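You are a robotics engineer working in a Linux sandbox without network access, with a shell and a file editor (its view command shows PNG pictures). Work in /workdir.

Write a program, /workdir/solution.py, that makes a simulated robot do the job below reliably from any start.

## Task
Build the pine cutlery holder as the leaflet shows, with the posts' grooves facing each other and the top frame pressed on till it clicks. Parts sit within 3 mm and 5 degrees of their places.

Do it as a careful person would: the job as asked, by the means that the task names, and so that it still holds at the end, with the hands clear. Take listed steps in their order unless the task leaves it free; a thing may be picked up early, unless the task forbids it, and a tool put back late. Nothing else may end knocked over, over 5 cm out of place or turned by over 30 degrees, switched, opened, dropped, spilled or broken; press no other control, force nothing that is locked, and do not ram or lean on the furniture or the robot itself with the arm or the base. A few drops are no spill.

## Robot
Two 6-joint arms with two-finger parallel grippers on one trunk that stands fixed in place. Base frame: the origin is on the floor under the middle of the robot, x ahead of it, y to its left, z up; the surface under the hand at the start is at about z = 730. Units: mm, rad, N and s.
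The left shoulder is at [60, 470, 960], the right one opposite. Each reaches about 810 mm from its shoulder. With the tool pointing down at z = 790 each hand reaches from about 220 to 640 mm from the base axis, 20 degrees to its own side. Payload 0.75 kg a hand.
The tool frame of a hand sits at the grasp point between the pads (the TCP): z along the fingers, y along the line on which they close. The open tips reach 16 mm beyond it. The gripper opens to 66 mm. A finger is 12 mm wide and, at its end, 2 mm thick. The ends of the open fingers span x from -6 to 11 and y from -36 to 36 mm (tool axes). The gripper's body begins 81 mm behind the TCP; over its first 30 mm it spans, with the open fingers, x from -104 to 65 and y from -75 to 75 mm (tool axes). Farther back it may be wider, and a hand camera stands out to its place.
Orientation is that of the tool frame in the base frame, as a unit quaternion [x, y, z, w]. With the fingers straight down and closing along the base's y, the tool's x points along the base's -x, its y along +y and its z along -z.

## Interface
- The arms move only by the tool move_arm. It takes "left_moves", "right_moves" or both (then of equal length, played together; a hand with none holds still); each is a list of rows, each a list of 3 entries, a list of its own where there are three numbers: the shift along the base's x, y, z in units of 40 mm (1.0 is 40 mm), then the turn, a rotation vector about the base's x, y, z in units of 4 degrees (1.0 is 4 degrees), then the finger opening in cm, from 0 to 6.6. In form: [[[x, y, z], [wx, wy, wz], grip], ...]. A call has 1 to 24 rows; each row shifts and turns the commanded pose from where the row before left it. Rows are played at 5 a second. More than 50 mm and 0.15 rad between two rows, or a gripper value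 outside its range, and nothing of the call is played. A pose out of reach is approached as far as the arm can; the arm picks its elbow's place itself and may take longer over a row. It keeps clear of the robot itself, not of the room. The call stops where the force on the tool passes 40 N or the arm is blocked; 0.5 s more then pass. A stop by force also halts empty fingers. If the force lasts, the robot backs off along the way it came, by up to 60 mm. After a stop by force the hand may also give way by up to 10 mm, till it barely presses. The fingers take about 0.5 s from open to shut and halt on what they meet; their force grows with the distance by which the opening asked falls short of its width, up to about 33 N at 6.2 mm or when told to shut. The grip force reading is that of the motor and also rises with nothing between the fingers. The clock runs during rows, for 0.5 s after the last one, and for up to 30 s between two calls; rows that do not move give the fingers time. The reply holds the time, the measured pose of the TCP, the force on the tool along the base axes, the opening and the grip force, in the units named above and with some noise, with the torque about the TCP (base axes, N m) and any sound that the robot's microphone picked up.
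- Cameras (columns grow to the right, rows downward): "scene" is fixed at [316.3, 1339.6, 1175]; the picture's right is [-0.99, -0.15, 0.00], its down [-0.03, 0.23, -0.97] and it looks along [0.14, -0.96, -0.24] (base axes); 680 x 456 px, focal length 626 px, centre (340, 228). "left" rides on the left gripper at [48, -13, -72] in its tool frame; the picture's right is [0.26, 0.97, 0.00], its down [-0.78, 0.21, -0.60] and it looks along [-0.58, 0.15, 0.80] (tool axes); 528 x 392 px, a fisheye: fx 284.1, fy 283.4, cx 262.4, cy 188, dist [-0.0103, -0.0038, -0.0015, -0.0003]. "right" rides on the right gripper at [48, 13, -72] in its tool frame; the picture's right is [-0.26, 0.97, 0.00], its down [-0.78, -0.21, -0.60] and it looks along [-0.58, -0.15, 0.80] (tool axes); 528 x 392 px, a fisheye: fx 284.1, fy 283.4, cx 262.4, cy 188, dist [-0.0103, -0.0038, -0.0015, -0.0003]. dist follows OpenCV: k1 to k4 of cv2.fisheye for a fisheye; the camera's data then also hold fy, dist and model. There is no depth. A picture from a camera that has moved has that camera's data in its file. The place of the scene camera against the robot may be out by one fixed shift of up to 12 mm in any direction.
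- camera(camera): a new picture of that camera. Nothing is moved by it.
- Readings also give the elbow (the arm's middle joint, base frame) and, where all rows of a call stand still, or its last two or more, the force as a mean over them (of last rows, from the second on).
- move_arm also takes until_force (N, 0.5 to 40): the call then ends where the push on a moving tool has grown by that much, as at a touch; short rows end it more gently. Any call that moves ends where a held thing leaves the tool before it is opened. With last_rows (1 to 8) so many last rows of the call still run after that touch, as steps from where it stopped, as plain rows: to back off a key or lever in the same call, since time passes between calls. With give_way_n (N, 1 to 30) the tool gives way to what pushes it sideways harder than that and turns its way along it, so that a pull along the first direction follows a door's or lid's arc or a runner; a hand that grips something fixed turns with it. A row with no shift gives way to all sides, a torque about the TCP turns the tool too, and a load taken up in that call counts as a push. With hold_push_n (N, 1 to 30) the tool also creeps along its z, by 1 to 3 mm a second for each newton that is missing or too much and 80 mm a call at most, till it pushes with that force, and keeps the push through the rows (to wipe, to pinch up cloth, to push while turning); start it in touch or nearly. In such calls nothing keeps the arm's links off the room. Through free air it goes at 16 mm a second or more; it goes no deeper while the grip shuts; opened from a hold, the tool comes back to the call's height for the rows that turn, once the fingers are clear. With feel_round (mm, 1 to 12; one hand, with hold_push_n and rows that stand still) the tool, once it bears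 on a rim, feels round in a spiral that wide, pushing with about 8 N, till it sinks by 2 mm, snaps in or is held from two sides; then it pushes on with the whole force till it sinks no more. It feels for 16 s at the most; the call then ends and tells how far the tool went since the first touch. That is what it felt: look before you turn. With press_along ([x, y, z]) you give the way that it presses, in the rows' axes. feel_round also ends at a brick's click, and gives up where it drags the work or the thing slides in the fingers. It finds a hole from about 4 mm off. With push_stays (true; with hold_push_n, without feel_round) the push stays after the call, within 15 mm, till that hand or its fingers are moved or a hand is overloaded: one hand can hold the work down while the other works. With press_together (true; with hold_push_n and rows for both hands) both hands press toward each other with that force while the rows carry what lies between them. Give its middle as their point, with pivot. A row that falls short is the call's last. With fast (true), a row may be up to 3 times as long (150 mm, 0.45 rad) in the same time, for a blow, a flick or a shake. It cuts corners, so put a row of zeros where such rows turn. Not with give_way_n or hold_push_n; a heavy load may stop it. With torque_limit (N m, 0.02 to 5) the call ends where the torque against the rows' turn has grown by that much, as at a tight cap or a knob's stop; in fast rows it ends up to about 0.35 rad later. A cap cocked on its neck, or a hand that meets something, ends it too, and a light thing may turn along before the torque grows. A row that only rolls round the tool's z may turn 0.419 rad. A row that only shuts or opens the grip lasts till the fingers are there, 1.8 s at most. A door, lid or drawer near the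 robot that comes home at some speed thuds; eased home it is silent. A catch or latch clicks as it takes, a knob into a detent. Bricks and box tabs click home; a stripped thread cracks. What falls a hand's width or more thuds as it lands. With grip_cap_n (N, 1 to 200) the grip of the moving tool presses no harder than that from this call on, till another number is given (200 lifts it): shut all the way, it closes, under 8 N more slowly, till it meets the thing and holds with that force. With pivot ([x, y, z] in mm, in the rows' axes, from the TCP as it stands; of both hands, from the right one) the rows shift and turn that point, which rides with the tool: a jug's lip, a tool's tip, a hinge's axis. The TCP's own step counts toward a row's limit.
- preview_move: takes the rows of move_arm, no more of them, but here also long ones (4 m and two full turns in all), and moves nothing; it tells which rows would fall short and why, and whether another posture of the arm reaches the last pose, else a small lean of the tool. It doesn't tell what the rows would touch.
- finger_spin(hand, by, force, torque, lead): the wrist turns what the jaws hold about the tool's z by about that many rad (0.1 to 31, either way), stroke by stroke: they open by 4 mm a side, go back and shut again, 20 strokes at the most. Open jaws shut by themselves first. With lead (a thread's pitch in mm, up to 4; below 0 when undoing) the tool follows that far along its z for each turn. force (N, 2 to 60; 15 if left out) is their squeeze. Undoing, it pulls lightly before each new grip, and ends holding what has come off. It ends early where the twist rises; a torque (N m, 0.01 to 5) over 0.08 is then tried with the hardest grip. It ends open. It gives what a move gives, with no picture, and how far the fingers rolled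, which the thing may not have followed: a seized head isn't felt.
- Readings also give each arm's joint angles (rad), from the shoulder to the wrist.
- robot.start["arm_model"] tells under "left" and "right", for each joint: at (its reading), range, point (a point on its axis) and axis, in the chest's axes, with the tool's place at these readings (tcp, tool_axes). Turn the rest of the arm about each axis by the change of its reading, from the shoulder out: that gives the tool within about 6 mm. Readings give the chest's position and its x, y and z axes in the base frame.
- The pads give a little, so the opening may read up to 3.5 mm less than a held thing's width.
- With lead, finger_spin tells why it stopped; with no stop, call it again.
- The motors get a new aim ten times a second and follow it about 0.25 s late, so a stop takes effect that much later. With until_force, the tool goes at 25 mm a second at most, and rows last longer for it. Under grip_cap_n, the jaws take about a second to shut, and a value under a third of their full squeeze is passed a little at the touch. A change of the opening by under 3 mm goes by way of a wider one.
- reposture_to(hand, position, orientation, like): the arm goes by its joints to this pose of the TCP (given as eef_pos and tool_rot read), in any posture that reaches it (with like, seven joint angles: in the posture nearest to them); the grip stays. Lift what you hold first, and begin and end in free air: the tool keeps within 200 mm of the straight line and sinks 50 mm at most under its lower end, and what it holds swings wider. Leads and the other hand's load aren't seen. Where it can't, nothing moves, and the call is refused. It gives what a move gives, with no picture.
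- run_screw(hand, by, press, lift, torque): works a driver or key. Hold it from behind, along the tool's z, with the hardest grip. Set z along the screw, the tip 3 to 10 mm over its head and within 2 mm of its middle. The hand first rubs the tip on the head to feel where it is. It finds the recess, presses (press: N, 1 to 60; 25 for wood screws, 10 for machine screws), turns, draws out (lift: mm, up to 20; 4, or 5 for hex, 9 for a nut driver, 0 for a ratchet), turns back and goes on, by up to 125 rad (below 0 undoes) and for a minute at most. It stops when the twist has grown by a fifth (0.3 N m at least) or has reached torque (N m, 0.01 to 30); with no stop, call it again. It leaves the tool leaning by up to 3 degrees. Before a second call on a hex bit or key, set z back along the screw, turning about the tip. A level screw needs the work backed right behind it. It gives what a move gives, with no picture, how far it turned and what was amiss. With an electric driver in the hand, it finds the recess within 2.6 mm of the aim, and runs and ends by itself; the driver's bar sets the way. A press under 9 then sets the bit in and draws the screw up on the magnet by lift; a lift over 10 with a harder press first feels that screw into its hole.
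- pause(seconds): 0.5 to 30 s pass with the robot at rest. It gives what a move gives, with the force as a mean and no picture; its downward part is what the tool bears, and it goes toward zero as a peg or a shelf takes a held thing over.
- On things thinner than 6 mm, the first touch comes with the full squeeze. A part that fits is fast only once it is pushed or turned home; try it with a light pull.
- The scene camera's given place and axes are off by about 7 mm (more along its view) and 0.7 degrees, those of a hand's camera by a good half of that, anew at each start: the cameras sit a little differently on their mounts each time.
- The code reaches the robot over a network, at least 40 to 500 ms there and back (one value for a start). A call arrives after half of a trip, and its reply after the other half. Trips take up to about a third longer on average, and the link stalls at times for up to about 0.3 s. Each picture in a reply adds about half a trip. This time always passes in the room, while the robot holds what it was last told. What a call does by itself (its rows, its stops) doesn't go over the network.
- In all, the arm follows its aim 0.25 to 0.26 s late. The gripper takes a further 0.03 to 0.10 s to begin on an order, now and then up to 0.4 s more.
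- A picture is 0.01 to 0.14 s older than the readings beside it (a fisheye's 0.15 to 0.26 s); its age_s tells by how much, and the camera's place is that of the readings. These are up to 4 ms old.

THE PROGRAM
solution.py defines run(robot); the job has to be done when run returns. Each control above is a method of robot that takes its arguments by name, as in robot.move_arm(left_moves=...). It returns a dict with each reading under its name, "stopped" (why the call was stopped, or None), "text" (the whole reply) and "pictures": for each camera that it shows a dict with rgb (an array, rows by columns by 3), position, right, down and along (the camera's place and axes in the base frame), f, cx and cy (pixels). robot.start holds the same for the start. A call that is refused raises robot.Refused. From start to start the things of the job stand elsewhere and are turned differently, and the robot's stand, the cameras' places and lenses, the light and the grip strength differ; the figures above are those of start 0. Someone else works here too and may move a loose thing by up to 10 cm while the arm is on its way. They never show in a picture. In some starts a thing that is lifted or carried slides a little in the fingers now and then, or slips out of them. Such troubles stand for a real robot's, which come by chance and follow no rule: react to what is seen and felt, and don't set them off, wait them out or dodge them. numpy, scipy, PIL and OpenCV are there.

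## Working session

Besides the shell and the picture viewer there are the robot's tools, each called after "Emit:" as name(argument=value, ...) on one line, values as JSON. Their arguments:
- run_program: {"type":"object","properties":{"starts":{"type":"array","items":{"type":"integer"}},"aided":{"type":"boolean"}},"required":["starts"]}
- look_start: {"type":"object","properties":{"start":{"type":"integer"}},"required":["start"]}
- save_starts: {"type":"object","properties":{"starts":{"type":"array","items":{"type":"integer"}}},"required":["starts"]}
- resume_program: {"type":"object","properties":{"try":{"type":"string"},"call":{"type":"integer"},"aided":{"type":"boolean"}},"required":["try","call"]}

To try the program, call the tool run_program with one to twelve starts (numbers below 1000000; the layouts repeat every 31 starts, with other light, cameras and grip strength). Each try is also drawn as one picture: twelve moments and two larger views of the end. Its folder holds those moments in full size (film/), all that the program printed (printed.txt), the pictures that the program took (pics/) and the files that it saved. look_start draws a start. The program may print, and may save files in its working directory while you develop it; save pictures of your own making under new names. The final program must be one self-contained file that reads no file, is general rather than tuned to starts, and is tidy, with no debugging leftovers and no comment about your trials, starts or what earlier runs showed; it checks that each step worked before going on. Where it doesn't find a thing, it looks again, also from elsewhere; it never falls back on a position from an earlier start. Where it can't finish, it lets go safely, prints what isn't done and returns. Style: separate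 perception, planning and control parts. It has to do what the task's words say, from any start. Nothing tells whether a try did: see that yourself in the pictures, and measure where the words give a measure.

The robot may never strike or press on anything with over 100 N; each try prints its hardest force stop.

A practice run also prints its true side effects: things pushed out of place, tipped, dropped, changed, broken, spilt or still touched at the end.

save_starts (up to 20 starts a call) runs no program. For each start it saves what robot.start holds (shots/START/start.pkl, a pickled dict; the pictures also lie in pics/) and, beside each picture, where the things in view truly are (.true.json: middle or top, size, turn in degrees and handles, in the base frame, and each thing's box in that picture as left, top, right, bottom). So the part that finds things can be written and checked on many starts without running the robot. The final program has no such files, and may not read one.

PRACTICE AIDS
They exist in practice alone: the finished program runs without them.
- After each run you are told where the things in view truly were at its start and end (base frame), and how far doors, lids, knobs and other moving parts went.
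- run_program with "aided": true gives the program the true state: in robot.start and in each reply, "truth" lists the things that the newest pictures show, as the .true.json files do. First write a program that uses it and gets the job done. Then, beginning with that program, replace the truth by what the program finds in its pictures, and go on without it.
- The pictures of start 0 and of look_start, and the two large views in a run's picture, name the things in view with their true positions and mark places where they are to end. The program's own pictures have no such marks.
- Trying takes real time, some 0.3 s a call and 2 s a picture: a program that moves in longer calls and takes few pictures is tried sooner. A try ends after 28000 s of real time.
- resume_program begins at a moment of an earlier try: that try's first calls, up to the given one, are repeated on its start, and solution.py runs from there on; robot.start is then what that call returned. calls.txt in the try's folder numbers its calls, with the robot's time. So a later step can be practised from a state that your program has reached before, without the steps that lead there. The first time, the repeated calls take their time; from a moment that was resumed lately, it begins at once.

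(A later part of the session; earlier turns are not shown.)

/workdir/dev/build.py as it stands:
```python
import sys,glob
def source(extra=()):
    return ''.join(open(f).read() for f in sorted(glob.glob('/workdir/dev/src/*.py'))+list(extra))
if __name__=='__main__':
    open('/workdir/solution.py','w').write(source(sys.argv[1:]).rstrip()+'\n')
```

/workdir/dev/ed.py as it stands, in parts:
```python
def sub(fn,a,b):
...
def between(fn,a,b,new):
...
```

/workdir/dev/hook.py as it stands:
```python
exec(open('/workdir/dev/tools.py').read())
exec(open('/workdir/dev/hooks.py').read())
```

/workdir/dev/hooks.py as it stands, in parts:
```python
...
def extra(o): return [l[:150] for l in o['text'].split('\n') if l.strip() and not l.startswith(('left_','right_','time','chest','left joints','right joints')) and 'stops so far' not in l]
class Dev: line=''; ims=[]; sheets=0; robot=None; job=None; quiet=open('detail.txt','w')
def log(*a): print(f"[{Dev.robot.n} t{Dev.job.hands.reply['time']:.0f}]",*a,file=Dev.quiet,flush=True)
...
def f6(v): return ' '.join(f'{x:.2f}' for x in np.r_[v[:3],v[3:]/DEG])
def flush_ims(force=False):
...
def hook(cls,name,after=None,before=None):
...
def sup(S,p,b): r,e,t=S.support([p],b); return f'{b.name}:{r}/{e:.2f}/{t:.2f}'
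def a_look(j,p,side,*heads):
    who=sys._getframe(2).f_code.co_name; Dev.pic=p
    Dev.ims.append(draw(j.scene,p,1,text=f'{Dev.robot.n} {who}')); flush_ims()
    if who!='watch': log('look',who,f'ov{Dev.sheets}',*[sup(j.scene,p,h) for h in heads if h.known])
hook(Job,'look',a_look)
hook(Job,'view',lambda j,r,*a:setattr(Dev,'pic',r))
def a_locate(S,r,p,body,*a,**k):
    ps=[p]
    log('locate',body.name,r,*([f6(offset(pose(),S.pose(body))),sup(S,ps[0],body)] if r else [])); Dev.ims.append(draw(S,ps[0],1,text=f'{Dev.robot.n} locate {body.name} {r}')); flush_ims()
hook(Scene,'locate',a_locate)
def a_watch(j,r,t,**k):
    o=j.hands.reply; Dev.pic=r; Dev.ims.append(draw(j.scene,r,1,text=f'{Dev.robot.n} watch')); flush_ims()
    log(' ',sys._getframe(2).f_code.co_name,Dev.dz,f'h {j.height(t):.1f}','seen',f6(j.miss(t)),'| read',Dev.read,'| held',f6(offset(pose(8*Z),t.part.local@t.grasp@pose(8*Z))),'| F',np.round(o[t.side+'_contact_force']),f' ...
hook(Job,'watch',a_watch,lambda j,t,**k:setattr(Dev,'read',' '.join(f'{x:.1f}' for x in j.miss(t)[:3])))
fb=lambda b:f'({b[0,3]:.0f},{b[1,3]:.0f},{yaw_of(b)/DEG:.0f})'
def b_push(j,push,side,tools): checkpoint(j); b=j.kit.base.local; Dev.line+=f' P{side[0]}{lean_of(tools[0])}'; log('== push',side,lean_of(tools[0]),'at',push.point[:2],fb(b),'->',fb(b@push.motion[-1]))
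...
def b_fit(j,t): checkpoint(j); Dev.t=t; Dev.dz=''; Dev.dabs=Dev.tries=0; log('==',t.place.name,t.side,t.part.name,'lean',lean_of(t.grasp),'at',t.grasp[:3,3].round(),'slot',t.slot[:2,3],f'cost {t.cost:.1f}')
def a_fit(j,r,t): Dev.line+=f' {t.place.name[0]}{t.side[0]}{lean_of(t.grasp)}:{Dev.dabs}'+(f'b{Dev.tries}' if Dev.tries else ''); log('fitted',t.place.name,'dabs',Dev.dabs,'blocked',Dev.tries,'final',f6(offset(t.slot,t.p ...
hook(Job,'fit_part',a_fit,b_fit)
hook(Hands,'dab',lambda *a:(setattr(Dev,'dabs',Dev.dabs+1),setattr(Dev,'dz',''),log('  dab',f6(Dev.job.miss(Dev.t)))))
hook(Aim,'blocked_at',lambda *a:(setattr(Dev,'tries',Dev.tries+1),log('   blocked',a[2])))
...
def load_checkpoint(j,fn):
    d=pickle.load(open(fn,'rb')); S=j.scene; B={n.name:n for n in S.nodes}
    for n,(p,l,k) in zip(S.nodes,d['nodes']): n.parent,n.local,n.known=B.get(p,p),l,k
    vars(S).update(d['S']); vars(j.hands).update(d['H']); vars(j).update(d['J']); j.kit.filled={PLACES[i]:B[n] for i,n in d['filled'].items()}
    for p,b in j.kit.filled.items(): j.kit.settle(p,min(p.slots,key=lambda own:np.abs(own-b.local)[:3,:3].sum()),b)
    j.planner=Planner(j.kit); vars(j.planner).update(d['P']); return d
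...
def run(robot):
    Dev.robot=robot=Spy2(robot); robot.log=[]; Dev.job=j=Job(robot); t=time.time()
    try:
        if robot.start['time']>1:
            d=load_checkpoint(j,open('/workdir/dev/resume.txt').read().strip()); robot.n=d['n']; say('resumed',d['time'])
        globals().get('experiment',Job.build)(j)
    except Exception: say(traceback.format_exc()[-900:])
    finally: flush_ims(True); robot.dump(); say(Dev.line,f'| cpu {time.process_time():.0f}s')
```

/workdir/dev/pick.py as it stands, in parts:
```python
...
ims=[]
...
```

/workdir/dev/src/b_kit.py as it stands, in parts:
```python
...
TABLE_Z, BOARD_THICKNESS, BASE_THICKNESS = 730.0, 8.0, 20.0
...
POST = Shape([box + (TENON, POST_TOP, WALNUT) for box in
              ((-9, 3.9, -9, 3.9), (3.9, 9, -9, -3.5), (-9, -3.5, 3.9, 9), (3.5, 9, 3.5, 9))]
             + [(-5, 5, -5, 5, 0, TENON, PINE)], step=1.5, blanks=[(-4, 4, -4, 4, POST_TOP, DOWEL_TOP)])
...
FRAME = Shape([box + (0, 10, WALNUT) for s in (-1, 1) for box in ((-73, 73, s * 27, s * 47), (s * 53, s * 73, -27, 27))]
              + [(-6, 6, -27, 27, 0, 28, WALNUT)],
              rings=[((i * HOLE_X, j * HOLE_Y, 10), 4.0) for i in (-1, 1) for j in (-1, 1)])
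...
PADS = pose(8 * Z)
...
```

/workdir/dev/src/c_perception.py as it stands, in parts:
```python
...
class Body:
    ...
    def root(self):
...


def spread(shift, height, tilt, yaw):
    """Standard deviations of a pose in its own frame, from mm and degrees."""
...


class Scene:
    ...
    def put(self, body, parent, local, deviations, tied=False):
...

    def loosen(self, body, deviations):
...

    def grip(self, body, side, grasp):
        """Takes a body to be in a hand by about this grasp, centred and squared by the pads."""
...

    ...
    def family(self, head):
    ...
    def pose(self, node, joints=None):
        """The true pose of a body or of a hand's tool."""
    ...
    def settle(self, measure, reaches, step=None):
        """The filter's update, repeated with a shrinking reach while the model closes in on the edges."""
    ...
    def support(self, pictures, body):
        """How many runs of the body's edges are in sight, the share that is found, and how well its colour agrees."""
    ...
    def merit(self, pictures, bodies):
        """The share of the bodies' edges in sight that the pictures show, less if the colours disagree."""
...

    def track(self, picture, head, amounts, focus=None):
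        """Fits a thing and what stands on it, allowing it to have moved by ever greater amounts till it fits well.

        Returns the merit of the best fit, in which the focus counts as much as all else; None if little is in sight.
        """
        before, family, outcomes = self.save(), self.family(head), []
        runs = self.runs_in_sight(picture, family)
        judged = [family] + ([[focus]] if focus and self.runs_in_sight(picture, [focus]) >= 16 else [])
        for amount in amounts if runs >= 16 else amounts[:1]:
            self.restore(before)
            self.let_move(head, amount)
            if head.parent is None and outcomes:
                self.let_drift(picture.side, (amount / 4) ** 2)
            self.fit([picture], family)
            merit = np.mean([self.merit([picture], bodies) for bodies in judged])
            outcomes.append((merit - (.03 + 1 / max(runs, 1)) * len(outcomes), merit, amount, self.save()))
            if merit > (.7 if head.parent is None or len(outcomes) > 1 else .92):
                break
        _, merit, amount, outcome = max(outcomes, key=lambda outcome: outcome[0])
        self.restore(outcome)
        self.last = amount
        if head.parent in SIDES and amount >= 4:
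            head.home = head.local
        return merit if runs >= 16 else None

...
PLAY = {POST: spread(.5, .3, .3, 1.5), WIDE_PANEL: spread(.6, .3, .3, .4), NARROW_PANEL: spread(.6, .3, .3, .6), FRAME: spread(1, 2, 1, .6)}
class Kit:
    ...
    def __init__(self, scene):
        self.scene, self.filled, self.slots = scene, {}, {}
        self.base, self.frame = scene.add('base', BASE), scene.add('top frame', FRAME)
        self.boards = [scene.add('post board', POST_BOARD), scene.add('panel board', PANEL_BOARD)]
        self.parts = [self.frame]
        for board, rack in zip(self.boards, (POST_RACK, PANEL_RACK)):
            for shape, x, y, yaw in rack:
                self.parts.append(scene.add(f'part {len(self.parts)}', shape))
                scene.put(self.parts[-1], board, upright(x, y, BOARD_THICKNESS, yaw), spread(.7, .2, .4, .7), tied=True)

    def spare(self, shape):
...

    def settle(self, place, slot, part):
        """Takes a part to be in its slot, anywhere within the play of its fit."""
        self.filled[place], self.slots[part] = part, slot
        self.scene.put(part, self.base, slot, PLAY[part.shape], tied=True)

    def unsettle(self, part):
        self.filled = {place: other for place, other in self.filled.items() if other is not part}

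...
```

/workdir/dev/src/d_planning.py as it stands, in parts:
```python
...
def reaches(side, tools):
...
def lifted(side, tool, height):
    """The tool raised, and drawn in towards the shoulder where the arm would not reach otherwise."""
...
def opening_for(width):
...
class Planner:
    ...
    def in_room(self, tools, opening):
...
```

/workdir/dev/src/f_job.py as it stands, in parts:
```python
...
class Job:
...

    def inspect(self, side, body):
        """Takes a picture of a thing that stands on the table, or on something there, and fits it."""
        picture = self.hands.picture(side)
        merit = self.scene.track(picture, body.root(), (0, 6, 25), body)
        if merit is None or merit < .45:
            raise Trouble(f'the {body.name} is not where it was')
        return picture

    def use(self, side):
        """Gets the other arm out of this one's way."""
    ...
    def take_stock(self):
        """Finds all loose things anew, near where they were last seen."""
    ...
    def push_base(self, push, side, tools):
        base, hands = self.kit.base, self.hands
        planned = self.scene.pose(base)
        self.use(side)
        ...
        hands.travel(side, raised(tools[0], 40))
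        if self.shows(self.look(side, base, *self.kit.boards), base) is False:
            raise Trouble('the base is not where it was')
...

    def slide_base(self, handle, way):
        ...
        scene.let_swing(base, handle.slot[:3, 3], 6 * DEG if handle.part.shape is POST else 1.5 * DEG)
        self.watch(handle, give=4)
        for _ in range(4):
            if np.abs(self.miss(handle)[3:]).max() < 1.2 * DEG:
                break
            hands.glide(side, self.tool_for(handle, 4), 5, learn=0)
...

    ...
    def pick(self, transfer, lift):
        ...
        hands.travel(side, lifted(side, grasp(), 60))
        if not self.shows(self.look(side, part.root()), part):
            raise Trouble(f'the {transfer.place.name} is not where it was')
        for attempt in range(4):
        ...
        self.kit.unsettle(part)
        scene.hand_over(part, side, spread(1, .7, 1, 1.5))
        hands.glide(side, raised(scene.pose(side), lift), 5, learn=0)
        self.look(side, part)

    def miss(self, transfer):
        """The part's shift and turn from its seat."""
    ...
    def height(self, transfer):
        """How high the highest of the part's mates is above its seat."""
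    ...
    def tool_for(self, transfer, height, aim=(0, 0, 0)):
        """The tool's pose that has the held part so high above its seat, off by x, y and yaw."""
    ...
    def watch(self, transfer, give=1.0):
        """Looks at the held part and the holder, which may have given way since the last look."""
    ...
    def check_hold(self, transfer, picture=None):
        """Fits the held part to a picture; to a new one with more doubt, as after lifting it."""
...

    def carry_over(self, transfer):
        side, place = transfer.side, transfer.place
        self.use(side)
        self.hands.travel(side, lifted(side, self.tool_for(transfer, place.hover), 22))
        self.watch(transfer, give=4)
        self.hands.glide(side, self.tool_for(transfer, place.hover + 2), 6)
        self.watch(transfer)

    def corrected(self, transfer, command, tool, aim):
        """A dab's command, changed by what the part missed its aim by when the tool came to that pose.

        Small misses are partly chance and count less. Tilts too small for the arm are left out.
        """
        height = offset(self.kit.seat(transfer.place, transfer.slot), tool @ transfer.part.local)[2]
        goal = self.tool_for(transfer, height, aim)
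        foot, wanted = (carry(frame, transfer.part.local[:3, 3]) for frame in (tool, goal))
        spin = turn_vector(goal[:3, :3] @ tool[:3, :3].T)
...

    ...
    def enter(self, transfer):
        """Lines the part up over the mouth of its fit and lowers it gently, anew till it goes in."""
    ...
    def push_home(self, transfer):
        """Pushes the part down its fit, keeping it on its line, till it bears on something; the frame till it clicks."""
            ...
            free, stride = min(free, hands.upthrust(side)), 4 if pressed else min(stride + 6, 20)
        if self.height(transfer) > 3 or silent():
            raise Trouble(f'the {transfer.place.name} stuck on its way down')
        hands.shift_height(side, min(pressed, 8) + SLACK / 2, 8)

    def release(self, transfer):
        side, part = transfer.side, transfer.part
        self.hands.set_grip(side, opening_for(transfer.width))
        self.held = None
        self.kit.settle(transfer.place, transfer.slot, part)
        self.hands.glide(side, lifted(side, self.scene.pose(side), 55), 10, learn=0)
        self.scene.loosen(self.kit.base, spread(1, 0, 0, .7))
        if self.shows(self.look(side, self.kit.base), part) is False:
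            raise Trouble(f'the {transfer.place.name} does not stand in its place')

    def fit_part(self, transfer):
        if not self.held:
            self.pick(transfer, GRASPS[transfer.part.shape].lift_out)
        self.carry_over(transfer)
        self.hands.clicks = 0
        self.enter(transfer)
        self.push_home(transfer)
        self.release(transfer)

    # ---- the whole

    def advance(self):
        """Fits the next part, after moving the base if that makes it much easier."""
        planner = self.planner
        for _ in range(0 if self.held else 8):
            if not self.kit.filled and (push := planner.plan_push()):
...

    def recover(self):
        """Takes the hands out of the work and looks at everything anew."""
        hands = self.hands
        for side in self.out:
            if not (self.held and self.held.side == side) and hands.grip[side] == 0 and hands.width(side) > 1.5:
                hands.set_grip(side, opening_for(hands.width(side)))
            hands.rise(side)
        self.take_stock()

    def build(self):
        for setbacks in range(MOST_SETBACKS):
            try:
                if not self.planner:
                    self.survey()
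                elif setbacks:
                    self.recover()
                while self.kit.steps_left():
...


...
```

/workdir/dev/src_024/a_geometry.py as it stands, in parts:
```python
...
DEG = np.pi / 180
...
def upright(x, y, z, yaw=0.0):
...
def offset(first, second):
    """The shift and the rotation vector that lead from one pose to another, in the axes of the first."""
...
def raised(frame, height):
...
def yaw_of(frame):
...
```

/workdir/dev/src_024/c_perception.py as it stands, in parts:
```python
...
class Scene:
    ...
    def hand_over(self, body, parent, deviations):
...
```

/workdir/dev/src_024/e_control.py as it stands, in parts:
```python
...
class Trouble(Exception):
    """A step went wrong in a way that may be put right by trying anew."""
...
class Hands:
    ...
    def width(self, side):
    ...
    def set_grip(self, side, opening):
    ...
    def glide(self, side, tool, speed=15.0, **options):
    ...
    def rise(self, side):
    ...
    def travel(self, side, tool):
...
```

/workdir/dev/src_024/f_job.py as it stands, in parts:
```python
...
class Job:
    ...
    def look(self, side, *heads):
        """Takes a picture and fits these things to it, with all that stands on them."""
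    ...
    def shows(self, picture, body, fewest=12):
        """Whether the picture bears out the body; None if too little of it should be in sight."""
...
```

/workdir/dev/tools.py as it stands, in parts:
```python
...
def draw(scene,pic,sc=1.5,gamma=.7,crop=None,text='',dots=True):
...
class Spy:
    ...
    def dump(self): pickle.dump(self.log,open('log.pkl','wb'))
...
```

```bash
cd /workdir; cat dev/src/e_control.py; cat dev/tools.py; cat dev/replay.py; cat dev/ed.py dev/lib.py; ls; ls dev
```

```text
# ======================================================================================
# Control
# ======================================================================================

STIFFNESS = np.array([60, 240, 220, 45, 70, 12]) * 1e3      # N mm for each rad that a joint is pushed aside
FRICTION = np.array([4, 11, 7, 2, 1.5, 3.5]) * 1e-3         # rad by which a joint trails its aim
LEVERS = np.array([500, 500, 400, 280, 280, 230])           # about how many mm the hand moves for each rad
SLACK = 13.0                                                # mm of command that friction swallows between down and up
NO_FORCE = np.zeros(3)


class Trouble(Exception):
    """A step went wrong in a way that may be put right by trying anew."""


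def sag(side, joints):
    """How far the arm's weight turns each joint from its aim."""
    tool, axes, _ = arm_chain(side, joints)
    hand = axes @ np.cross(tool[:3, 2], -Z)
    fore, upper = np.sin(joints[1] + joints[2]), np.sin(joints[1] + .197)
    return 1e-3 * np.array([0, 17 * upper + 10 * fore, 8 * fore + 4 * hand[2], 6 * hand[3], 8 * hand[4], 0])


def command_for(side, joints, way=0.0, force=NO_FORCE):
    """The command that holds the soft joints at these readings, as they move that way and the fingertips push."""
    tool, axes, points = arm_chain(side, joints)
    give = np.cross(axes, carry(tool, 16 * Z) - points) @ force / STIFFNESS
    return tool_at(side, joints + FRICTION * way - sag(side, joints) + give)


class Hands:
    """Moves the arms by poses as they truly are, and takes their pictures.

    The robot takes steps of its command and never tells the command itself, so that is kept here and
    set right by where the arms come to rest.
    """

    def __init__(self, robot, scene):
        self.robot, self.scene, self.reply = robot, scene, robot.start
        self.command = {side: command_for(side, scene.joints[side]) for side in SIDES}
        self.grip, self.white = dict.fromkeys(SIDES, 66.0), dict.fromkeys(SIDES)
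        self.clicks = 0

    def call(self, name, **arguments):
        self.reply = getattr(self.robot, name)(**arguments)
        self.scene.joints = {side: read_joints(self.reply, side) for side in SIDES}
        self.clicks += 'snap' in self.reply['text'] or 'click' in self.reply['text']

    def picture(self, side):
        picture = Picture(self.robot.camera(camera=side)['pictures'][side], self.reply, side, self.white[side])
        self.white[side] = picture.white
        self.scene.take_in(picture)
        return picture

    def width(self, side):
        return self.reply[side + '_grip_width']

    def upthrust(self, side):
        return self.reply[side + '_contact_force'][2]

    def readings_for(self, side, tool):
        return joints_for(side, tool) - self.scene.offsets[side]

    # ---- rows

    def rows_to(self, side, target):
        """The rows of move_arm that take the command to a pose."""
        command = self.command[side]
        shift, spin = target[:3, 3] - command[:3, 3], turn_vector(target[:3, :3] @ command[:3, :3].T)
        count = int(1 + max(np.linalg.norm(shift) / 48, np.linalg.norm(spin) / .145))
        shift, spin = np.round(shift / count / 40, 3), np.round(spin / count / (4 * DEG), 3)
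        self.command[side] = pose(command[:3, 3] + 40 * count * shift, turn(4 * DEG * count * spin) @ command[:3, :3])
        return [[shift.tolist(), spin.tolist(), self.grip[side] / 10]] * count

    def play(self, side, *legs):
        """Plays lists of commands, in as few calls as will not break a list in two."""
        batches = [[]]
        for leg in legs:
            rows = [row for target in leg for row in self.rows_to(side, target)]
            if batches[-1] and len(batches[-1]) + len(rows) > 24:
                batches.append([])
            batches[-1] += rows
        for rows in [batch[start:start + 24] for batch in batches for start in range(0, len(batch), 24)]:
            self.call('move_arm', **{side + '_moves': rows})
            if self.reply['stopped'] or 'out of reach' in self.reply['text']:
                self.command[side] = tool_at(side, self.scene.joints[side])
                raise Trouble(f"the {side} arm's move ended early: {self.reply['stopped'] or 'out of reach'}")

    def set_grip(self, side, opening):
        self.grip[side] = opening
        self.play(side, [self.command[side]])

    # ---- moves through the air

    def reposture(self, side, tool):
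        """A move by the robot's own planner, after which the command is known for certain."""
        joints = self.readings_for(side, tool)
        command = command_for(side, joints)
        self.call('reposture_to', hand=side, position=command[:3, 3].tolist(), like=np.insert(joints, 2, 0).tolist(),
                  orientation=Rotation.from_matrix(command[:3, :3]).as_quat().tolist())
        self.command[side] = command

    def paced(self, side, tools, speed):
        """Readings along a way through the poses that starts and ends softly, by about so many mm a row."""
        joints = np.array([self.readings_for(side, tool) for tool in tools])
        marks = np.r_[0, np.cumsum(np.abs(np.diff(joints, axis=0) * LEVERS).max(1) + 1e-6)]
        stations = (1 - np.cos(np.linspace(0, np.pi, int(2.9 + marks[-1] / speed))[1:])) / 2 * marks[-1]
        return np.array([np.interp(stations, marks, column) for column in joints.T]).T

    def follow(self, side, *legs, force=NO_FORCE, learn=.7):
        """Takes the joints along lists of readings, leading each in the way that it has to go."""
        commands, last, way = [], self.scene.joints[side], np.zeros(6)
        for leg in legs:
            commands.append([])
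            for joints in leg:
                moving = np.abs(joints - last) * LEVERS > .6
                way, last = np.where(moving, np.sign(joints - last), way), np.where(moving, joints, last)
                commands[-1].append(command_for(side, joints, way, force))
        commands[-1] += 2 * commands[-1][-1:] + [command_for(side, joints, .3 * way, force)]
        self.play(side, *commands)
        missed = learn * np.abs(way) * (self.scene.joints[side] - joints)
        self.command[side] = self.command[side] @ invert(tool_at(side, joints)) @ tool_at(side, joints + missed)

    def glide(self, side, tool, speed=15.0, **options):
        start = self.scene.pose(side)
        self.follow(side, self.paced(side, [blend(start, tool, share) for share in np.linspace(0, 1, 6)], speed), **options)

    def hang(self, side):
        """How far below the TCP the fingers or what they hold may reach."""
        return max([25.0] + [self.scene.pose(side)[2, 3] - carry(self.scene.pose(body), body.shape.skin)[:, 2].min()
                             for body in self.scene.bodies() if body.parent == side])

    def rise(self, side):
        tool = self.scene.pose(side)
        self.follow(side, self.paced(side, self.way_up(side, tool), 8))

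    def way_up(self, side, tool):
        """Poses from this one up to where the hand and its load pass over all that stands on the table."""
        return [lifted(side, tool, height) for height in np.linspace(0, max(0, TRAVEL_Z + self.hang(side) - tool[2, 3]), 6)]

    def travel(self, side, tool):
        up, down = self.way_up(side, self.scene.pose(side)), self.way_up(side, tool)
        legs = [leg for leg in (up, [up[-1], down[-1]], down[::-1]) if leg[0] is up[-1] or leg[0][2, 3] != leg[-1][2, 3]]
        self.follow(side, *[self.paced(side, leg, 28) for leg in legs])

    # ---- moves in touch

    def approach(self, side, target):
        """The commands by which a dab comes to its target: aside, above, there."""
        top = raised(target, DAB_LIFT)
        run_up = about_z(bearing(side, target[:3, 3])) @ (-14, -10, 0)
        return pose(top[:3, 3] + run_up, about_z(1.2 * DEG) @ top[:3, :3]), top, target

    def dab_command(self, side, tool):
        """The command with which a dab should end at this pose."""
        joints, lead = self.readings_for(side, tool), np.zeros(6)
        for step in np.diff(joints_for(side, np.array(2 * self.approach(side, tool_at(side, joints)))), axis=0):
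            lead = np.clip(lead + step, -FRICTION, FRICTION)
        return command_for(side, joints, lead / FRICTION)

    def dab(self, side, target):
        """Goes up, swings out and in again, and comes straight down to a command.

        Friction then acts alike each time, so that the miss of one dab corrects the next.
        """
        aside, top, _ = self.approach(side, target)
        up = raised(self.command[side], top[2, 3] - self.command[side][2, 3])
        self.play(side, [up, up, aside, aside, top, top, top] + [blend(top, target, share) for share in (.4, .75, 1)])

    def shift_height(self, side, change, speed=4.0, aside=0.0):
        """Moves the command straight up or down, or a little aslant."""
        shares = np.linspace(0, 1, int(2 + abs(change) / speed))[1:]
        self.play(side, [pose(share * (change * Z + aside)) @ self.command[side] for share in shares])


import pickle, json, time, sys
np.set_printoptions(suppress=True,precision=2,linewidth=200)
def sheet(ims,cols,fn,scale=1.0):
    ims=[cv2.resize(i,None,fx=scale,fy=scale,interpolation=cv2.INTER_AREA if scale<1 else cv2.INTER_CUBIC) for i in ims]
    h=max(i.shape[0] for i in ims);w=max(i.shape[1] for i in ims); rows=(len(ims)+cols-1)//cols
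    o=np.zeros((h*rows,w*cols,3),np.uint8)
    for k,i in enumerate(ims): o[k//cols*h:k//cols*h+i.shape[0],k%cols*w:k%cols*w+i.shape[1]]=i
    cv2.imwrite(fn,o[...,::-1])
def draw(scene,pic,sc=1.5,gamma=.7,crop=None,text='',dots=True):
    im=(255*(pic.rgb/255.)**gamma).astype(np.uint8); im[~pic.clear,2]=np.minimum(im[~pic.clear,2].astype(int)+40,255)
    x0,y0,x1,y1=crop or (0,0,im.shape[1],im.shape[0])
    im=cv2.resize(im[y0:y1,x0:x1],None,fx=sc,fy=sc,interpolation=cv2.INTER_CUBIC)
    for b in scene.bodies() if dots else ():
        i=scene.in_sight(pic,b,b.shape.points)
        for u in pic.project(carry(scene.sighting(pic,b)[0],b.shape.points[i])):
            cv2.circle(im,tuple((((u-[x0,y0]+.5)*sc-.5)*16).astype(int)),8,(0,255,0),-1,cv2.LINE_AA,4)
    cv2.putText(im,text,(4,14),0,.5,(255,255,0),1)
    return im
def truth(s):
    T={}
    for c in ['scene','left','right']:
        for t in json.load(open(f'/workdir/shots/{s%31}/pics/000_{c}.true.json'))['things']: T[(t['name'],tuple(t['centre']))]=t
    return list(T.values())
def shot(s): return pickle.load(open(f'/workdir/shots/{s}/start.pkl','rb'))
def tpose(t):
    T=upright(t['centre'][0],t['centre'][1],t['foot_top_z'][0],t['yaw']*DEG)
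    if t['name']=='wide panel': T[:3,3]-=2.5*T[:3,1]
    return T
def six(T): return np.r_[T[:3,3],turn_vector(T[:3,:3])/DEG]
def kit_scene(o):
    S=Scene({s:read_joints(o,s) for s in SIDES}); B={}
    for n,sh,rack in(('post board',POST_BOARD,POST_RACK),('panel board',PANEL_BOARD,PANEL_RACK)):
        B[n]=S.add(n,sh)
        for k,(p,x,y,yaw) in enumerate(rack):
            nm={POST:'post',WIDE_PANEL:'wide',NARROW_PANEL:'narrow'}[p]+str(k); B[nm]=S.add(nm,p)
            S.put(B[nm],B[n],upright(x,y,BOARD_THICKNESS,yaw),spread(.7,.2,.4,.7))
    B['pine base']=S.add('pine base',BASE); B['top frame']=S.add('top frame',FRAME)
    return S,B
def extra(o): return [l for l in o['text'].split('\n') if l.strip() and not l.startswith(('left_','right_','time','chest','left joints','right joints'))]
class Spy:
    """wraps the robot: logs all calls"""
    def __init__(self,robot): self.r=robot; self.start=robot.start; self.Refused=robot.Refused; self.log=[('start',{},robot.start)]; self.n=0
    def __getattr__(self,name):
        f=getattr(self.r,name)
        def g(**a):
            o=f(**a); self.n+=1; self.log.append((name,a,o))
            if name!='camera' and (extra(o) or o['stopped']): print('   !',self.n,o.get('time'),o['stopped'],extra(o))
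            return o
        return g
    def dump(self): pickle.dump(self.log,open('log.pkl','wb'))
def replay(fn):
    """yield (n,name,args,reply,side,cmdpose,[row poses]) with the command reconstructed"""
    log=pickle.load(open(fn,'rb')); cmd={}; out=[]
    for n,(name,a,o) in enumerate(log):
        if name=='reposture_to':
            cmd[a['hand']]=pose(a['position'],Rotation.from_quat(a['orientation']).as_matrix()); out.append((n,name,a,o,a['hand'],cmd[a['hand']],[]))
        if name=='move_arm':
          for side in SIDES:
            if side+'_moves' not in a or cmd.get(side) is None: continue
            T=cmd[side]; ps=[]
            for s,w,g in a[side+'_moves']:
                T=pose(T[:3,3]+40*np.array(s),turn(np.array(w)*4*DEG)@T[:3,:3]); ps.append(T)
            cmd[side]=T
            if o['stopped'] or 'out of reach' in o['text'] or 'hold_push_n' in a: cmd[side]=None
            else: out.append((n,name,a,o,side,T,ps))
    return out
def which(robot):
    return min(range(31),key=lambda s:np.linalg.norm(np.r_[shot(s)['left_eef_pos'],shot(s)['right_eef_pos']]-np.r_[robot.start['left_eef_pos'],robot.start['right_eef_pos']]))
def plot(series,w=700,h=450,title=''):
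    im=np.full((h,w,3),255,np.uint8); al=np.concatenate([np.array(s) for s in series]); lo,hi=al.min(0),al.max(0)
    f=lambda p:(int(30+(p[0]-lo[0])/(hi[0]-lo[0]+1e-9)*(w-50)),int(h-25-(p[1]-lo[1])/(hi[1]-lo[1]+1e-9)*(h-50)))
    for s,c in zip(series,[(255,0,0),(0,130,0),(0,0,255),(0,0,0)]):
        for a,b in zip(s,s[1:]): cv2.line(im,f(a),f(b),c,1); cv2.circle(im,f(b),2,c,-1)
    cv2.putText(im,f'{title} x {lo[0]:.1f}..{hi[0]:.1f} y {lo[1]:.1f}..{hi[1]:.1f}',(5,15),0,.5,(0,0,0)); return im
def true_kit(st):
    T=[t for t in truth(st) if 'foot_top_z' in t]; TT={t['name']:tpose(t) for t in T}
    if 'panel board' not in TT: TT['panel board']=upright(505,-190,730,-np.pi/2)
    if 'post board' not in TT: TT['post board']=upright(348,188,730,-85*DEG)
    S=Scene({s:joints_for(s,hand_pose([300,330*SIGN[s],1080])) for s in SIDES}); K=Kit(S)
    for b,n in((K.base,'pine base'),(K.frame,'top frame'),(K.boards[0],'post board'),(K.boards[1],'panel board')): S.put(b,None,TT[n],np.ones(6))
    return S,K
def lean_of(g): return round(float(np.arctan2(-g[2,0],-g[2,2])/DEG))
def pictures_of(run):
    """[(n, side, data, reply)] for the camera calls of a logged run"""
    import glob
    from PIL import Image
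    log=pickle.load(open(f'/workdir/runs/{run}/log.pkl','rb')); fs=[f for f in sorted(glob.glob(f'/workdir/runs/{run}/pics/*.png'),key=lambda f:int(f.split('/')[-1].split('_')[0])) if not f.split('/')[-1].startswith('000')]
    out=[]; reply=None; k=0; n=0
    for name,a,o in log:
        if name=='camera':
            if k>=len(fs): break
            d=json.load(open(fs[k][:-3]+'json')); d['rgb']=np.array(Image.open(fs[k]).convert('RGB')); d['file']=fs[k]; k+=1; out.append((n,a['camera'],d,reply))
        else: reply=o
        n+=name!='start'
    return out
"""replays the perception of the fits in logged runs: python replay.py batch start[:n] ..."""
from lib import *
import re,glob,os
PLACES=sum(LEAFLET,[])
def f6(v): return ' '.join(f'{x:5.1f}' for x in np.r_[v[:3],v[3:]/DEG])
class FakeHands: pass
def episodes(run):
    L=open(f'/workdir/runs/{run}/detail.txt').read().split('\n'); out=[]
    for i,l in enumerate(L):
        m=re.match(r'\[(\d+) t\d+\] == (\w+ ?\w*) (left|right) (part \d+|top frame) lean (\S+) at .* slot \[\s*(\S+)\s+(\S+?)\s*\]',l)
        if m and '== slide' not in L[i+1] and os.path.exists(f'/workdir/runs/{run}/cp{m[1]}.pkl'):
            ev=[]
            for l in L[i+1:]:
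                if ' == ' in l or 'Setback' in l or 'look release' in l: break
                k=re.match(r'\[(\d+) t\d+\]\s+(look pick|shut|carry_over|enter|lower|push_home)',l)
                if k: ev.append((int(k[1]),k[2],l))
            if any(e[1]=='push_home' for e in ev) and any(e[1]=='shut' for e in ev): out.append((int(m[1]),m[2],m[3],m[4],int(m[5]),(float(m[6]),float(m[7])),ev))
    return out
def replay(run,P,ep,verbose=False,ims=None):
    n0,pname,side,partname,lean,xy,ev=ep
    d=pickle.load(open(f'/workdir/runs/{run}/cp{n0}.pkl','rb')); j=Job.__new__(Job); S=j.scene=Scene(d['S']['joints']); K=j.kit=Kit(S); Bd={n.name:n for n in S.nodes}
    for n,(p,l,k) in zip(S.nodes,d['nodes']): n.parent,n.local,n.known=Bd.get(p,p),l,k
    vars(S).update(d['S'])
    for i,n in d['filled'].items(): K.settle(PLACES[i],min(PLACES[i].slots,key=lambda own:np.abs(own-Bd[n].local)[:3,:3].sum()),Bd[n])
    place=next(p for p in PLACES if p.name==pname and np.allclose(p.slots[0][:2,3],xy)); part=Bd[partname]
    j.hands=FakeHands(); t=None; byn={p[0]+1:p for p in P}; merits=[]; amounts=''
    for n,what,line in ev:
        if what=='shut':
            G=GRASPS[part.shape]; rel=invert(S.pose(part))@S.pose(side)
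            k=min(range(len(G.tools)),key=lambda k:np.linalg.norm(offset(G.tools[k],rel)*(1,1,1,100,100,100)))
            t=Transfer(side,part,place,place.slots[0],k,0); S.grip(part,side,t.grasp); j.held=t; first=True; continue
        _,s,data,reply=byn[n]; S.joints={s:read_joints(reply,s) for s in SIDES}
        p=Picture(data,reply,side,d['H']['white'][side]); j.hands.picture=lambda side:(S.take_in(p),p)[1]
        try:
            if t is None: j.inspect(side,part)
            elif what=='look pick': j.check_hold(t)
            else:
                if first: t.slot=min(place.slots,key=lambda s:abs(offset(S.pose(K.base)@s,S.pose(part))[5]))
                j.watch(t,give=4 if first else 2 if what=='push_home' else 1); first=False
        except Trouble as e: amounts+='!'; verbose and print(e)
        amounts+=str(S.last) +',' if S.last>4 else '.'
        if t: merits.append((S.merit([p],[part]),S.merit([p],S.family(K.base)))); held=offset(PADS,part.local@t.grasp@PADS)
        if verbose: print(n,what,S.last,*([f6(j.miss(t)),'|',f6(held),np.round(merits[-1],2),S.runs_in_sight(p,[part])] if t else [np.round(S.support([p],part),2)]))
        if ims is not None: ims.append(draw(S,p,1,text=f'{n} {what}'))
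    old=np.array(re.search(r'seen (.*?) \|',ev[-1][2])[1].split(),float)
    print(run[-3:],f'{n0:4d}',pname[0]+side[0],f'{lean:3d} miss',f6(j.miss(t)),'| old',f6(old*(1,1,1,DEG,DEG,DEG)),'| held',f6(held),np.round(np.median(merits[1:],0),2),amounts,flush=True)
if __name__=='__main__':
  for a in sys.argv[2:]:
    st,*ns=a.split(':'); run=f'{sys.argv[1]}_start{st}'; P=pictures_of(run)
    for ep in episodes(run):
        if not ns: replay(run,P,ep)
        elif str(ep[0]) in ns: ims=[]; replay(run,P,ep,True,ims); sheet(ims[:4]+ims[4:-4][::max(1,(len(ims)-8+3)//4)][:4]+ims[-4:],4,'/workdir/view/a.png')
def sub(fn,a,b):
    fn='/workdir/dev/'+fn; s=open(fn).read(); assert s.count(a)==1,(fn,a,s.count(a)); open(fn,'w').write(s.replace(a,b))
def between(fn,a,b,new):
    fn='/workdir/dev/'+fn; s=open(fn).read(); assert s.count(a)==1,(fn,a,s.count(a)); i=s.index(a); j=s.index(b,i) if b else len(s); open(fn,'w').write(s[:i]+new+s[j:])
A,B,C,D,E,F,H='src/a_geometry.py','src/b_kit.py','src/c_perception.py','src/d_planning.py','src/e_control.py','src/f_job.py','hooks.py'
"""dev: all of src in this namespace, plus drawing and truth helpers"""
import glob as _g, pickle, json, sys, time
for _f in sorted(_g.glob('/workdir/dev/src/*.py')): exec(compile(open(_f).read(),_f,'exec'))
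exec(open('/workdir/dev/tools.py').read())
dev
pics
runs
shots
solution.py
start0
view
__pycache__
an1.py
an2.py
an3.py
build.py
crop.py
ed.py
hook.py
hooks.py
kin.py
kit0.py
lib.py
old_control.py
overview.py
pick.py
replay.py
resume.txt
sheet.py
show.py
simple.py
src
src_024
startposes.pkl
t1.py
t10.py
t11.py
t12.py
t13.py
t14.py
t15.py
t16.py
t17.py
t18.py
t2.py
t20.py
t21.py
t22.py
t23.py
t24.py
t25.py
t26.py
t27.py
t28.py
t29.py
t3.py
t30.py
t31.py
t32.py
t4.py
t5.py
t6.py
t7.py
t8.py
t9.py
tools.py
vis0.py
x1.py
x2.py
x3.py
x4.py
x5.py
x6.py
x7.py
zoom.py
```

```bash
cd /workdir/dev; grep -n "def shows" -A8 src_024/f_job.py; grep -n "def look" -A22 src_024/f_job.py; sed -n 280,296p src/c_perception.py; ls /workdir/runs | tail -20; cat /workdir/runs/024_start146/printed.txt | tail -5; ls /workdir/runs/024_start146 | head -50
```

```text
25:    def shows(self, picture, body, fewest=12):
26-        """Whether the picture bears out the body; None if too little of it should be in sight."""
27-        runs, edges, tint = self.scene.support([picture], body)
28-        return None if runs < fewest else bool(edges > .45 and edges + min(tint, .7) > 1.05)
29-
30-    def use(self, side):
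31-        """Gets the other arm out of this one's way."""
32-        if OTHER[side] in self.out:
33-            self.hands.travel(OTHER[side], PARKED[OTHER[side]])
19:    def look(self, side, *heads):
20-        """Takes a picture and fits these things to it, with all that stands on them."""
21-        picture = self.hands.picture(side)
22-        self.scene.fit([picture], [body for head in heads for body in self.scene.family(head)])
23-        return picture
24-
25-    def shows(self, picture, body, fewest=12):
26-        """Whether the picture bears out the body; None if too little of it should be in sight."""
27-        runs, edges, tint = self.scene.support([picture], body)
28-        return None if runs < fewest else bool(edges > .45 and edges + min(tint, .7) > 1.05)
29-
30-    def use(self, side):
31-        """Gets the other arm out of this one's way."""
32-        if OTHER[side] in self.out:
33-            self.hands.travel(OTHER[side], PARKED[OTHER[side]])
34-        self.out = {side}
35-
36-    def view(self, side, point, swing, distance):
37-        """A picture of a point from above, to which nothing is fitted yet."""
38-        self.use(side)
39-        self.hands.travel(side, view_of(side, point, swing, distance, self.hands.hang(side)))
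40-        if not (self.held and self.held.side == side):
41-            self.hands.set_grip(side, 66)

    def in_sight(self, picture, body, points):
        """The indices of those points on a body that the picture should show."""
        camera = self.cameras[picture.side]
        eye = self.pose(camera, picture.joints)
        points = carry(self.pose(body, picture.joints), points)
        seen = carry(invert(eye), points)
        cells = picture.cells(picture.project(seen))
        index = np.flatnonzero(picture.open[cells])
        index = index[picture.clear[cells][index] | ~fingers_hide(camera.local[:3, 3], carry(camera.local, seen[index]), picture.opening[picture.side])]
        for other in self.bodies():
            if len(index):
                to_other = invert(self.pose(other, picture.joints))
                index = index[~other.shape.hides(carry(to_other, eye[:3, 3]), carry(to_other, points[index]))]
        return index

    def runs_in_sight(self, picture, bodies):
016_start1
017_start20
018_start20
019_start20
020_start20
021_start20
022_start20
023_start20
024_start126
024_start127
024_start128
024_start133
024_start134
024_start135
024_start136
024_start139
024_start142
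024_start146
024_start150
024_start153
[1074 t1906]  Pr0 cl5:2 cl5:2 cl0:2 cr10:7 wl0:11 [Sr0w] <282:wide panel stuck on its way down.> <341:wide panel stuck on its way down.> <441:wide panel stuck on its way down.> <459:base is not where it should be.> <520:wide panel stuck on its way down.> <581:wide panel stuck on its way down.> <637:wide panel stuck on its way down.> <699:wide panel stuck on its way down.> <783:wide panel stuck on its way down.> wr0:4 wl5:3 er0:7 er-5:5 dr-5:5 !snap tr-5:2 | cpu 161s
calls.txt
cp1038.pkl
cp104.pkl
cp138.pkl
cp193.pkl
cp22.pkl
cp256.pkl
cp31.pkl
cp65.pkl
cp838.pkl
cp889.pkl
cp943.pkl
cp990.pkl
detail.txt
film
film.png
log.pkl
ov00.jpg
ov01.jpg
ov02.jpg
ov03.jpg
ov04.jpg
ov05.jpg
ov06.jpg
ov07.jpg
ov08.jpg
ov09.jpg
ov10.jpg
ov11.jpg
ov12.jpg
ov13.jpg
ov14.jpg
ov15.jpg
ov16.jpg
ov17.jpg
ov18.jpg
ov19.jpg
ov20.jpg
ov21.jpg
ov22.jpg
ov23.jpg
ov24.jpg
ov25.jpg
ov26.jpg
ov27.jpg
ov28.jpg
ov29.jpg
ov30.jpg
ov31.jpg
ov32.jpg
```

```bash
cd /workdir/dev; python - <<'EOF'
from ed import *
sub(C,"        self.last = amount\n","")
sub(C,"    def track(self, picture, head, amounts, focus=None):",'''    def shows(self, picture, body):
        """Whether the picture bears out the body; None if too little of it should be in sight."""
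        runs, edges, tint = self.support([picture], body)
        return None if runs < 12 else bool(edges > .45 and edges + min(tint, .7) > 1.05)

    def track(self, picture, head, amounts, focus=None):''')
sub(C,'''        self.parts = [self.frame]
''','''        self.parts, self.racks = [self.frame], {}
''')
sub(C,'''                scene.put(self.parts[-1], board, upright(x, y, BOARD_THICKNESS, yaw), spread(.7, .2, .4, .7), tied=True)
''','''                self.racks[self.parts[-1]] = board, upright(x, y, BOARD_THICKNESS, yaw)
                self.shelve(self.parts[-1])

    def shelve(self, part):
        """Takes a part to stand in its rack."""
        self.scene.put(part, *self.racks[part], spread(.7, .2, .4, .7), tied=True)
''')
between(F,'    def inspect(self','    def use(self','''    def inspect(self, side, body):
        """Fits a thing that is not in a hand to a new picture. Tells whether that shows it; None if it cannot."""
        picture = self.hands.picture(side)
        self.scene.track(picture, body.root(), (0, 6, 25), body)
        return self.scene.shows(picture, body)

''')
sub(F,"if self.shows(self.look(side, base, *self.kit.boards), base) is False:","if self.inspect(side, base) is False:")
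sub(F,"if not self.shows(self.look(side, part.root()), part):","if not self.inspect(side, part):")
sub(F,"            self.look(side, part.root())\n","            self.inspect(side, part)\n")
sub(F,"        scene.hand_over(part, side, spread(1, .7, 1, 1.5))\n","        scene.grip(part, side, transfer.grasp)\n")
sub(F,"        self.look(side, part)\n","        self.check_hold(transfer)\n")
between(F,'    def carry_over(self','    def corrected(','''    def carry_over(self, transfer):
        """Brings the part over its place. The frame would hide the holder, so it stops short first for a look."""
        side, place = transfer.side, transfer.place
        above = lambda: lifted(side, self.tool_for(transfer, place.hover), 22)
        short, give = pose(110 * above()[:3, 0] * (1, 1, 0)) @ above(), 4
        self.use(side)
        if transfer.part.shape is FRAME and reaches(side, short) and self.planner.in_room(short[None], 66.0):
            self.hands.travel(side, short)
            self.watch(transfer, give)
            give = 1
        self.hands.travel(side, above())
        self.watch(transfer, give)
        self.hands.glide(side, self.tool_for(transfer, place.hover + 2), 6)
        self.watch(transfer)

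''')
sub(F,'''        if self.height(transfer) > 3 or silent():
''','''        if self.miss(transfer)[2] > (4 if transfer.part.shape is POST else 30) or silent():
''')
between(F,'    def release(self','    def fit_part(','''    def release(self, transfer):
        """Lets the part go and looks at it. Returns how high it stands above its seat."""
        side, part, scene = transfer.side, transfer.part, self.scene
        proud = max(self.miss(transfer)[2], 0)
        self.hands.set_grip(side, opening_for(transfer.width))
        self.held = None
        self.kit.settle(transfer.place, transfer.slot, part, proud)
        self.hands.glide(side, lifted(side, scene.pose(side), 55), 10, learn=0)
        scene.loosen(self.kit.base, spread(1, 0, 0, .7))
        if self.inspect(side, part) is False:
            raise Trouble(f'the {transfer.place.name} does not stand in its place')
        proud = offset(transfer.slot, part.local)[2]
        self.kit.settle(transfer.place, transfer.slot, part, proud * (proud > 2.5))
        return proud

    def seat(self, transfer):
        """Pushes the part home and lets it go; takes it anew if it then stands proud."""
        for _ in range(3):
            self.push_home(transfer)
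            if self.release(transfer) < 2.5 or transfer.part.shape is FRAME:
                return
            self.pick(transfer, 0)
        raise Trouble(f'the {transfer.place.name} does not go right down')

''')
sub(F,'''        self.enter(transfer)
        self.push_home(transfer)
        self.release(transfer)
''','''        self.enter(transfer)
        self.seat(transfer)
''')
sub(F,'''            self.watch(handle, give=4)
        self.push_home(handle)
        self.release(handle)
''','''            self.watch(handle, give=4)
        self.seat(handle)
''')
between(C,'    def settle(self, place, slot, part','    def unsettle(','''    def settle(self, place, slot, part, proud=0.0):
        """Takes a part to be in its slot, anywhere within the play of its fit, or up to so high above it."""
        self.filled[place], self.slots[part] = part, slot
        self.scene.put(part, self.base, raised(slot, proud / 2), PLAY[part.shape] + spread(0, proud / 2, 0, 0), tied=True)

''')
between(F,'    def recover(self','    def build(','''    def recover(self):
        """Takes the hands out of the work and looks at everything anew."""
        hands, lost = self.hands, None
        if self.held and hands.width(self.held.side) < self.held.width - 3.8:
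            lost, self.held = self.held.part, None
            if lost.shape is FRAME:
                self.scene.put(lost, None, upright(*self.scene.pose(lost)[:2, 3], TABLE_Z + 6, yaw_of(self.scene.pose(lost))), np.ones(6))
            else:
                self.kit.shelve(lost)
        for side in self.out:
            if not (self.held and self.held.side == side) and hands.grip[side] == 0 and hands.width(side) > 1.5:
                hands.set_grip(side, opening_for(hands.width(side)))
            hands.rise(side)
        self.take_stock()

''')
between(H,"def a_look(","hook(Job,'view'",'''def shoot(j,text):
    Dev.ims.append(draw(j.scene,Dev.pic,1,text=f'{Dev.robot.n} {text}')); Dev.idx.append(Dev.robot.n); flush_ims()
hook(Hands,'picture',lambda h,r,side:setattr(Dev,'pic',r))
hook(Scene,'let_move',lambda S,r,b,a:Dev.amounts.append(f'{b.name[0]}{a:.0f}'))
def took(): a=','.join(Dev.amounts); Dev.amounts=[]; return a
def a_inspect(j,r,side,body):
    who=sys._getframe(2).f_code.co_name; shoot(j,who); log('look',who,f'ov{Dev.sheets}',r,sup(j.scene,Dev.pic,body),sup(j.scene,Dev.pic,body.root()),took(),*([f'proud {offset(j.kit.slots[body],body.local)[2]:.1f}'] if who=='release' else []))
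hook(Job,'inspect',a_inspect)
def hook_always(cls,name,after,before=None):
    f=getattr(cls,name)
    def g(self,*a,**k):
        if before: before(self,*a,**k)
        try: return f(self,*a,**k)
        finally: after(self,*a,**k)
    setattr(cls,name,g)
def a_hold(j,t,picture=None):
    if picture is None: shoot(j,'hold'); log('look pick held',f6(offset(PADS,t.part.local@t.grasp@PADS)),sup(j.scene,Dev.pic,t.part),took())
hook_always(Job,'check_hold',a_hold)
''')
between(H,"hook(Job,'view'","fb=lambda",'''def a_locate(S,r,p,body,*a,**k):
    log('locate',body.name,r,*([f6(offset(pose(),S.pose(body))),sup(S,p,body)] if r else [])); shoot(Dev.job,f'locate {body.name} {r}')
hook(Scene,'locate',a_locate)
def a_watch(j,t,*a,**k):
    o=j.hands.reply; r=Dev.pic; shoot(j,'watch')
    log(' ',sys._getframe(2).f_code.co_name,Dev.dz,f'h {j.height(t):.1f}','seen',f6(j.miss(t)),'| read',Dev.read,'| held',f6(offset(pose(8*Z),t.part.local@t.grasp@pose(8*Z))),'| F',np.round(o[t.side+'_contact_force']),f'{j.scene.merit([r],[t.part]):.2f} {j.scene.merit([r],j.scene.family(j.kit.base)):.2f}',took())
hook_always(Job,'watch',a_watch,lambda j,t,*a,**k:setattr(Dev,'read',' '.join(f'{x:.1f}' for x in j.miss(t)[:3])))
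''')
sub(H,"class Dev: line='';","class Dev: idx=[]; amounts=[]; dz=''; line='';")
sub(H,"def a_fit(j,r,t): Dev.line+=","def a_fit(j,r,t): Dev.line+='' if abs(h:=Dev.pitch)<6 else f' ~{h:.0f}'; Dev.line+=")
sub(H,"hook(Job,'fit_part',a_fit,b_fit)","hook(Job,'fit_part',a_fit,b_fit)\nhook(Job,'release',lambda j,r,t:setattr(Dev,'line',Dev.line+(f' proud{r:.0f}' if r>2.5 else '')),lambda j,t:setattr(Dev,'pitch',offset(PADS,t.part.local@t.grasp@PADS)[4]/DEG))")
sub(H,"    for p,b in j.kit.filled.items(): j.kit.settle","    for b in j.kit.racks:\n        if b.parent in j.kit.boards: j.kit.shelve(b)\n    for p,b in j.kit.filled.items(): j.kit.settle")
sub(H,"flush_ims(True); robot.dump();","flush_ims(True); robot.dump(); pickle.dump(Dev.idx,open('ovidx.pkl','wb'));")
EOF
cat pick.py; cd /workdir; python dev/build.py dev/hook.py; python -c "
import sys; sys.path.insert(0,'/workdir'); import os; os.chdir('/tmp'); import solution"
```

```text
"""python dev/pick.py run n1 n2 ... [-c cols] [-s scale] [-r]: overlays (or raw pictures with -r) of these calls -> view/a.png"""
import sys,re,glob,cv2,numpy as np,pickle
sys.path.insert(0,'/workdir/dev')
from lib import *
a=sys.argv[1:]; opt=lambda k,d:(lambda i:(a.pop(i),float(a.pop(i)))[1])(a.index(k)) if k in a else d
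cols=int(opt('-c',3)); sc=opt('-s',1.25); raw='-r' in a and not a.remove('-r')
ims=[]
for x in a:
    if '_' in x:
        run=glob.glob('/workdir/runs/'+x.replace('_','_start'))[0]; P=pictures_of(run.split('/')[-1]); ns=[p[0]+0 for p in P]
        try: idx=pickle.load(open(run+'/ovidx.pkl','rb'))
        except Exception: idx=None
        continue
    n=int(x); k=min(range(len(P)),key=lambda k:abs(ns[k]+1-n))
    if raw: im=(255*(P[k][2]['rgb']/255.)**.6).astype(np.uint8); cv2.putText(im,str(n),(4,14),0,.5,(255,255,0),1)
    else:
        if idx: k=max(i for i,m in enumerate(idx) if m==n)
        s=cv2.imread(f'{run}/ov{k//12:02d}.jpg')[...,::-1]; r,c=divmod(k%12,4); im=s[r*392:r*392+392,c*528:c*528+528].copy()
    ims.append(im)
sheet(ims,min(cols,len(ims)),'/workdir/view/a.png',sc)
```

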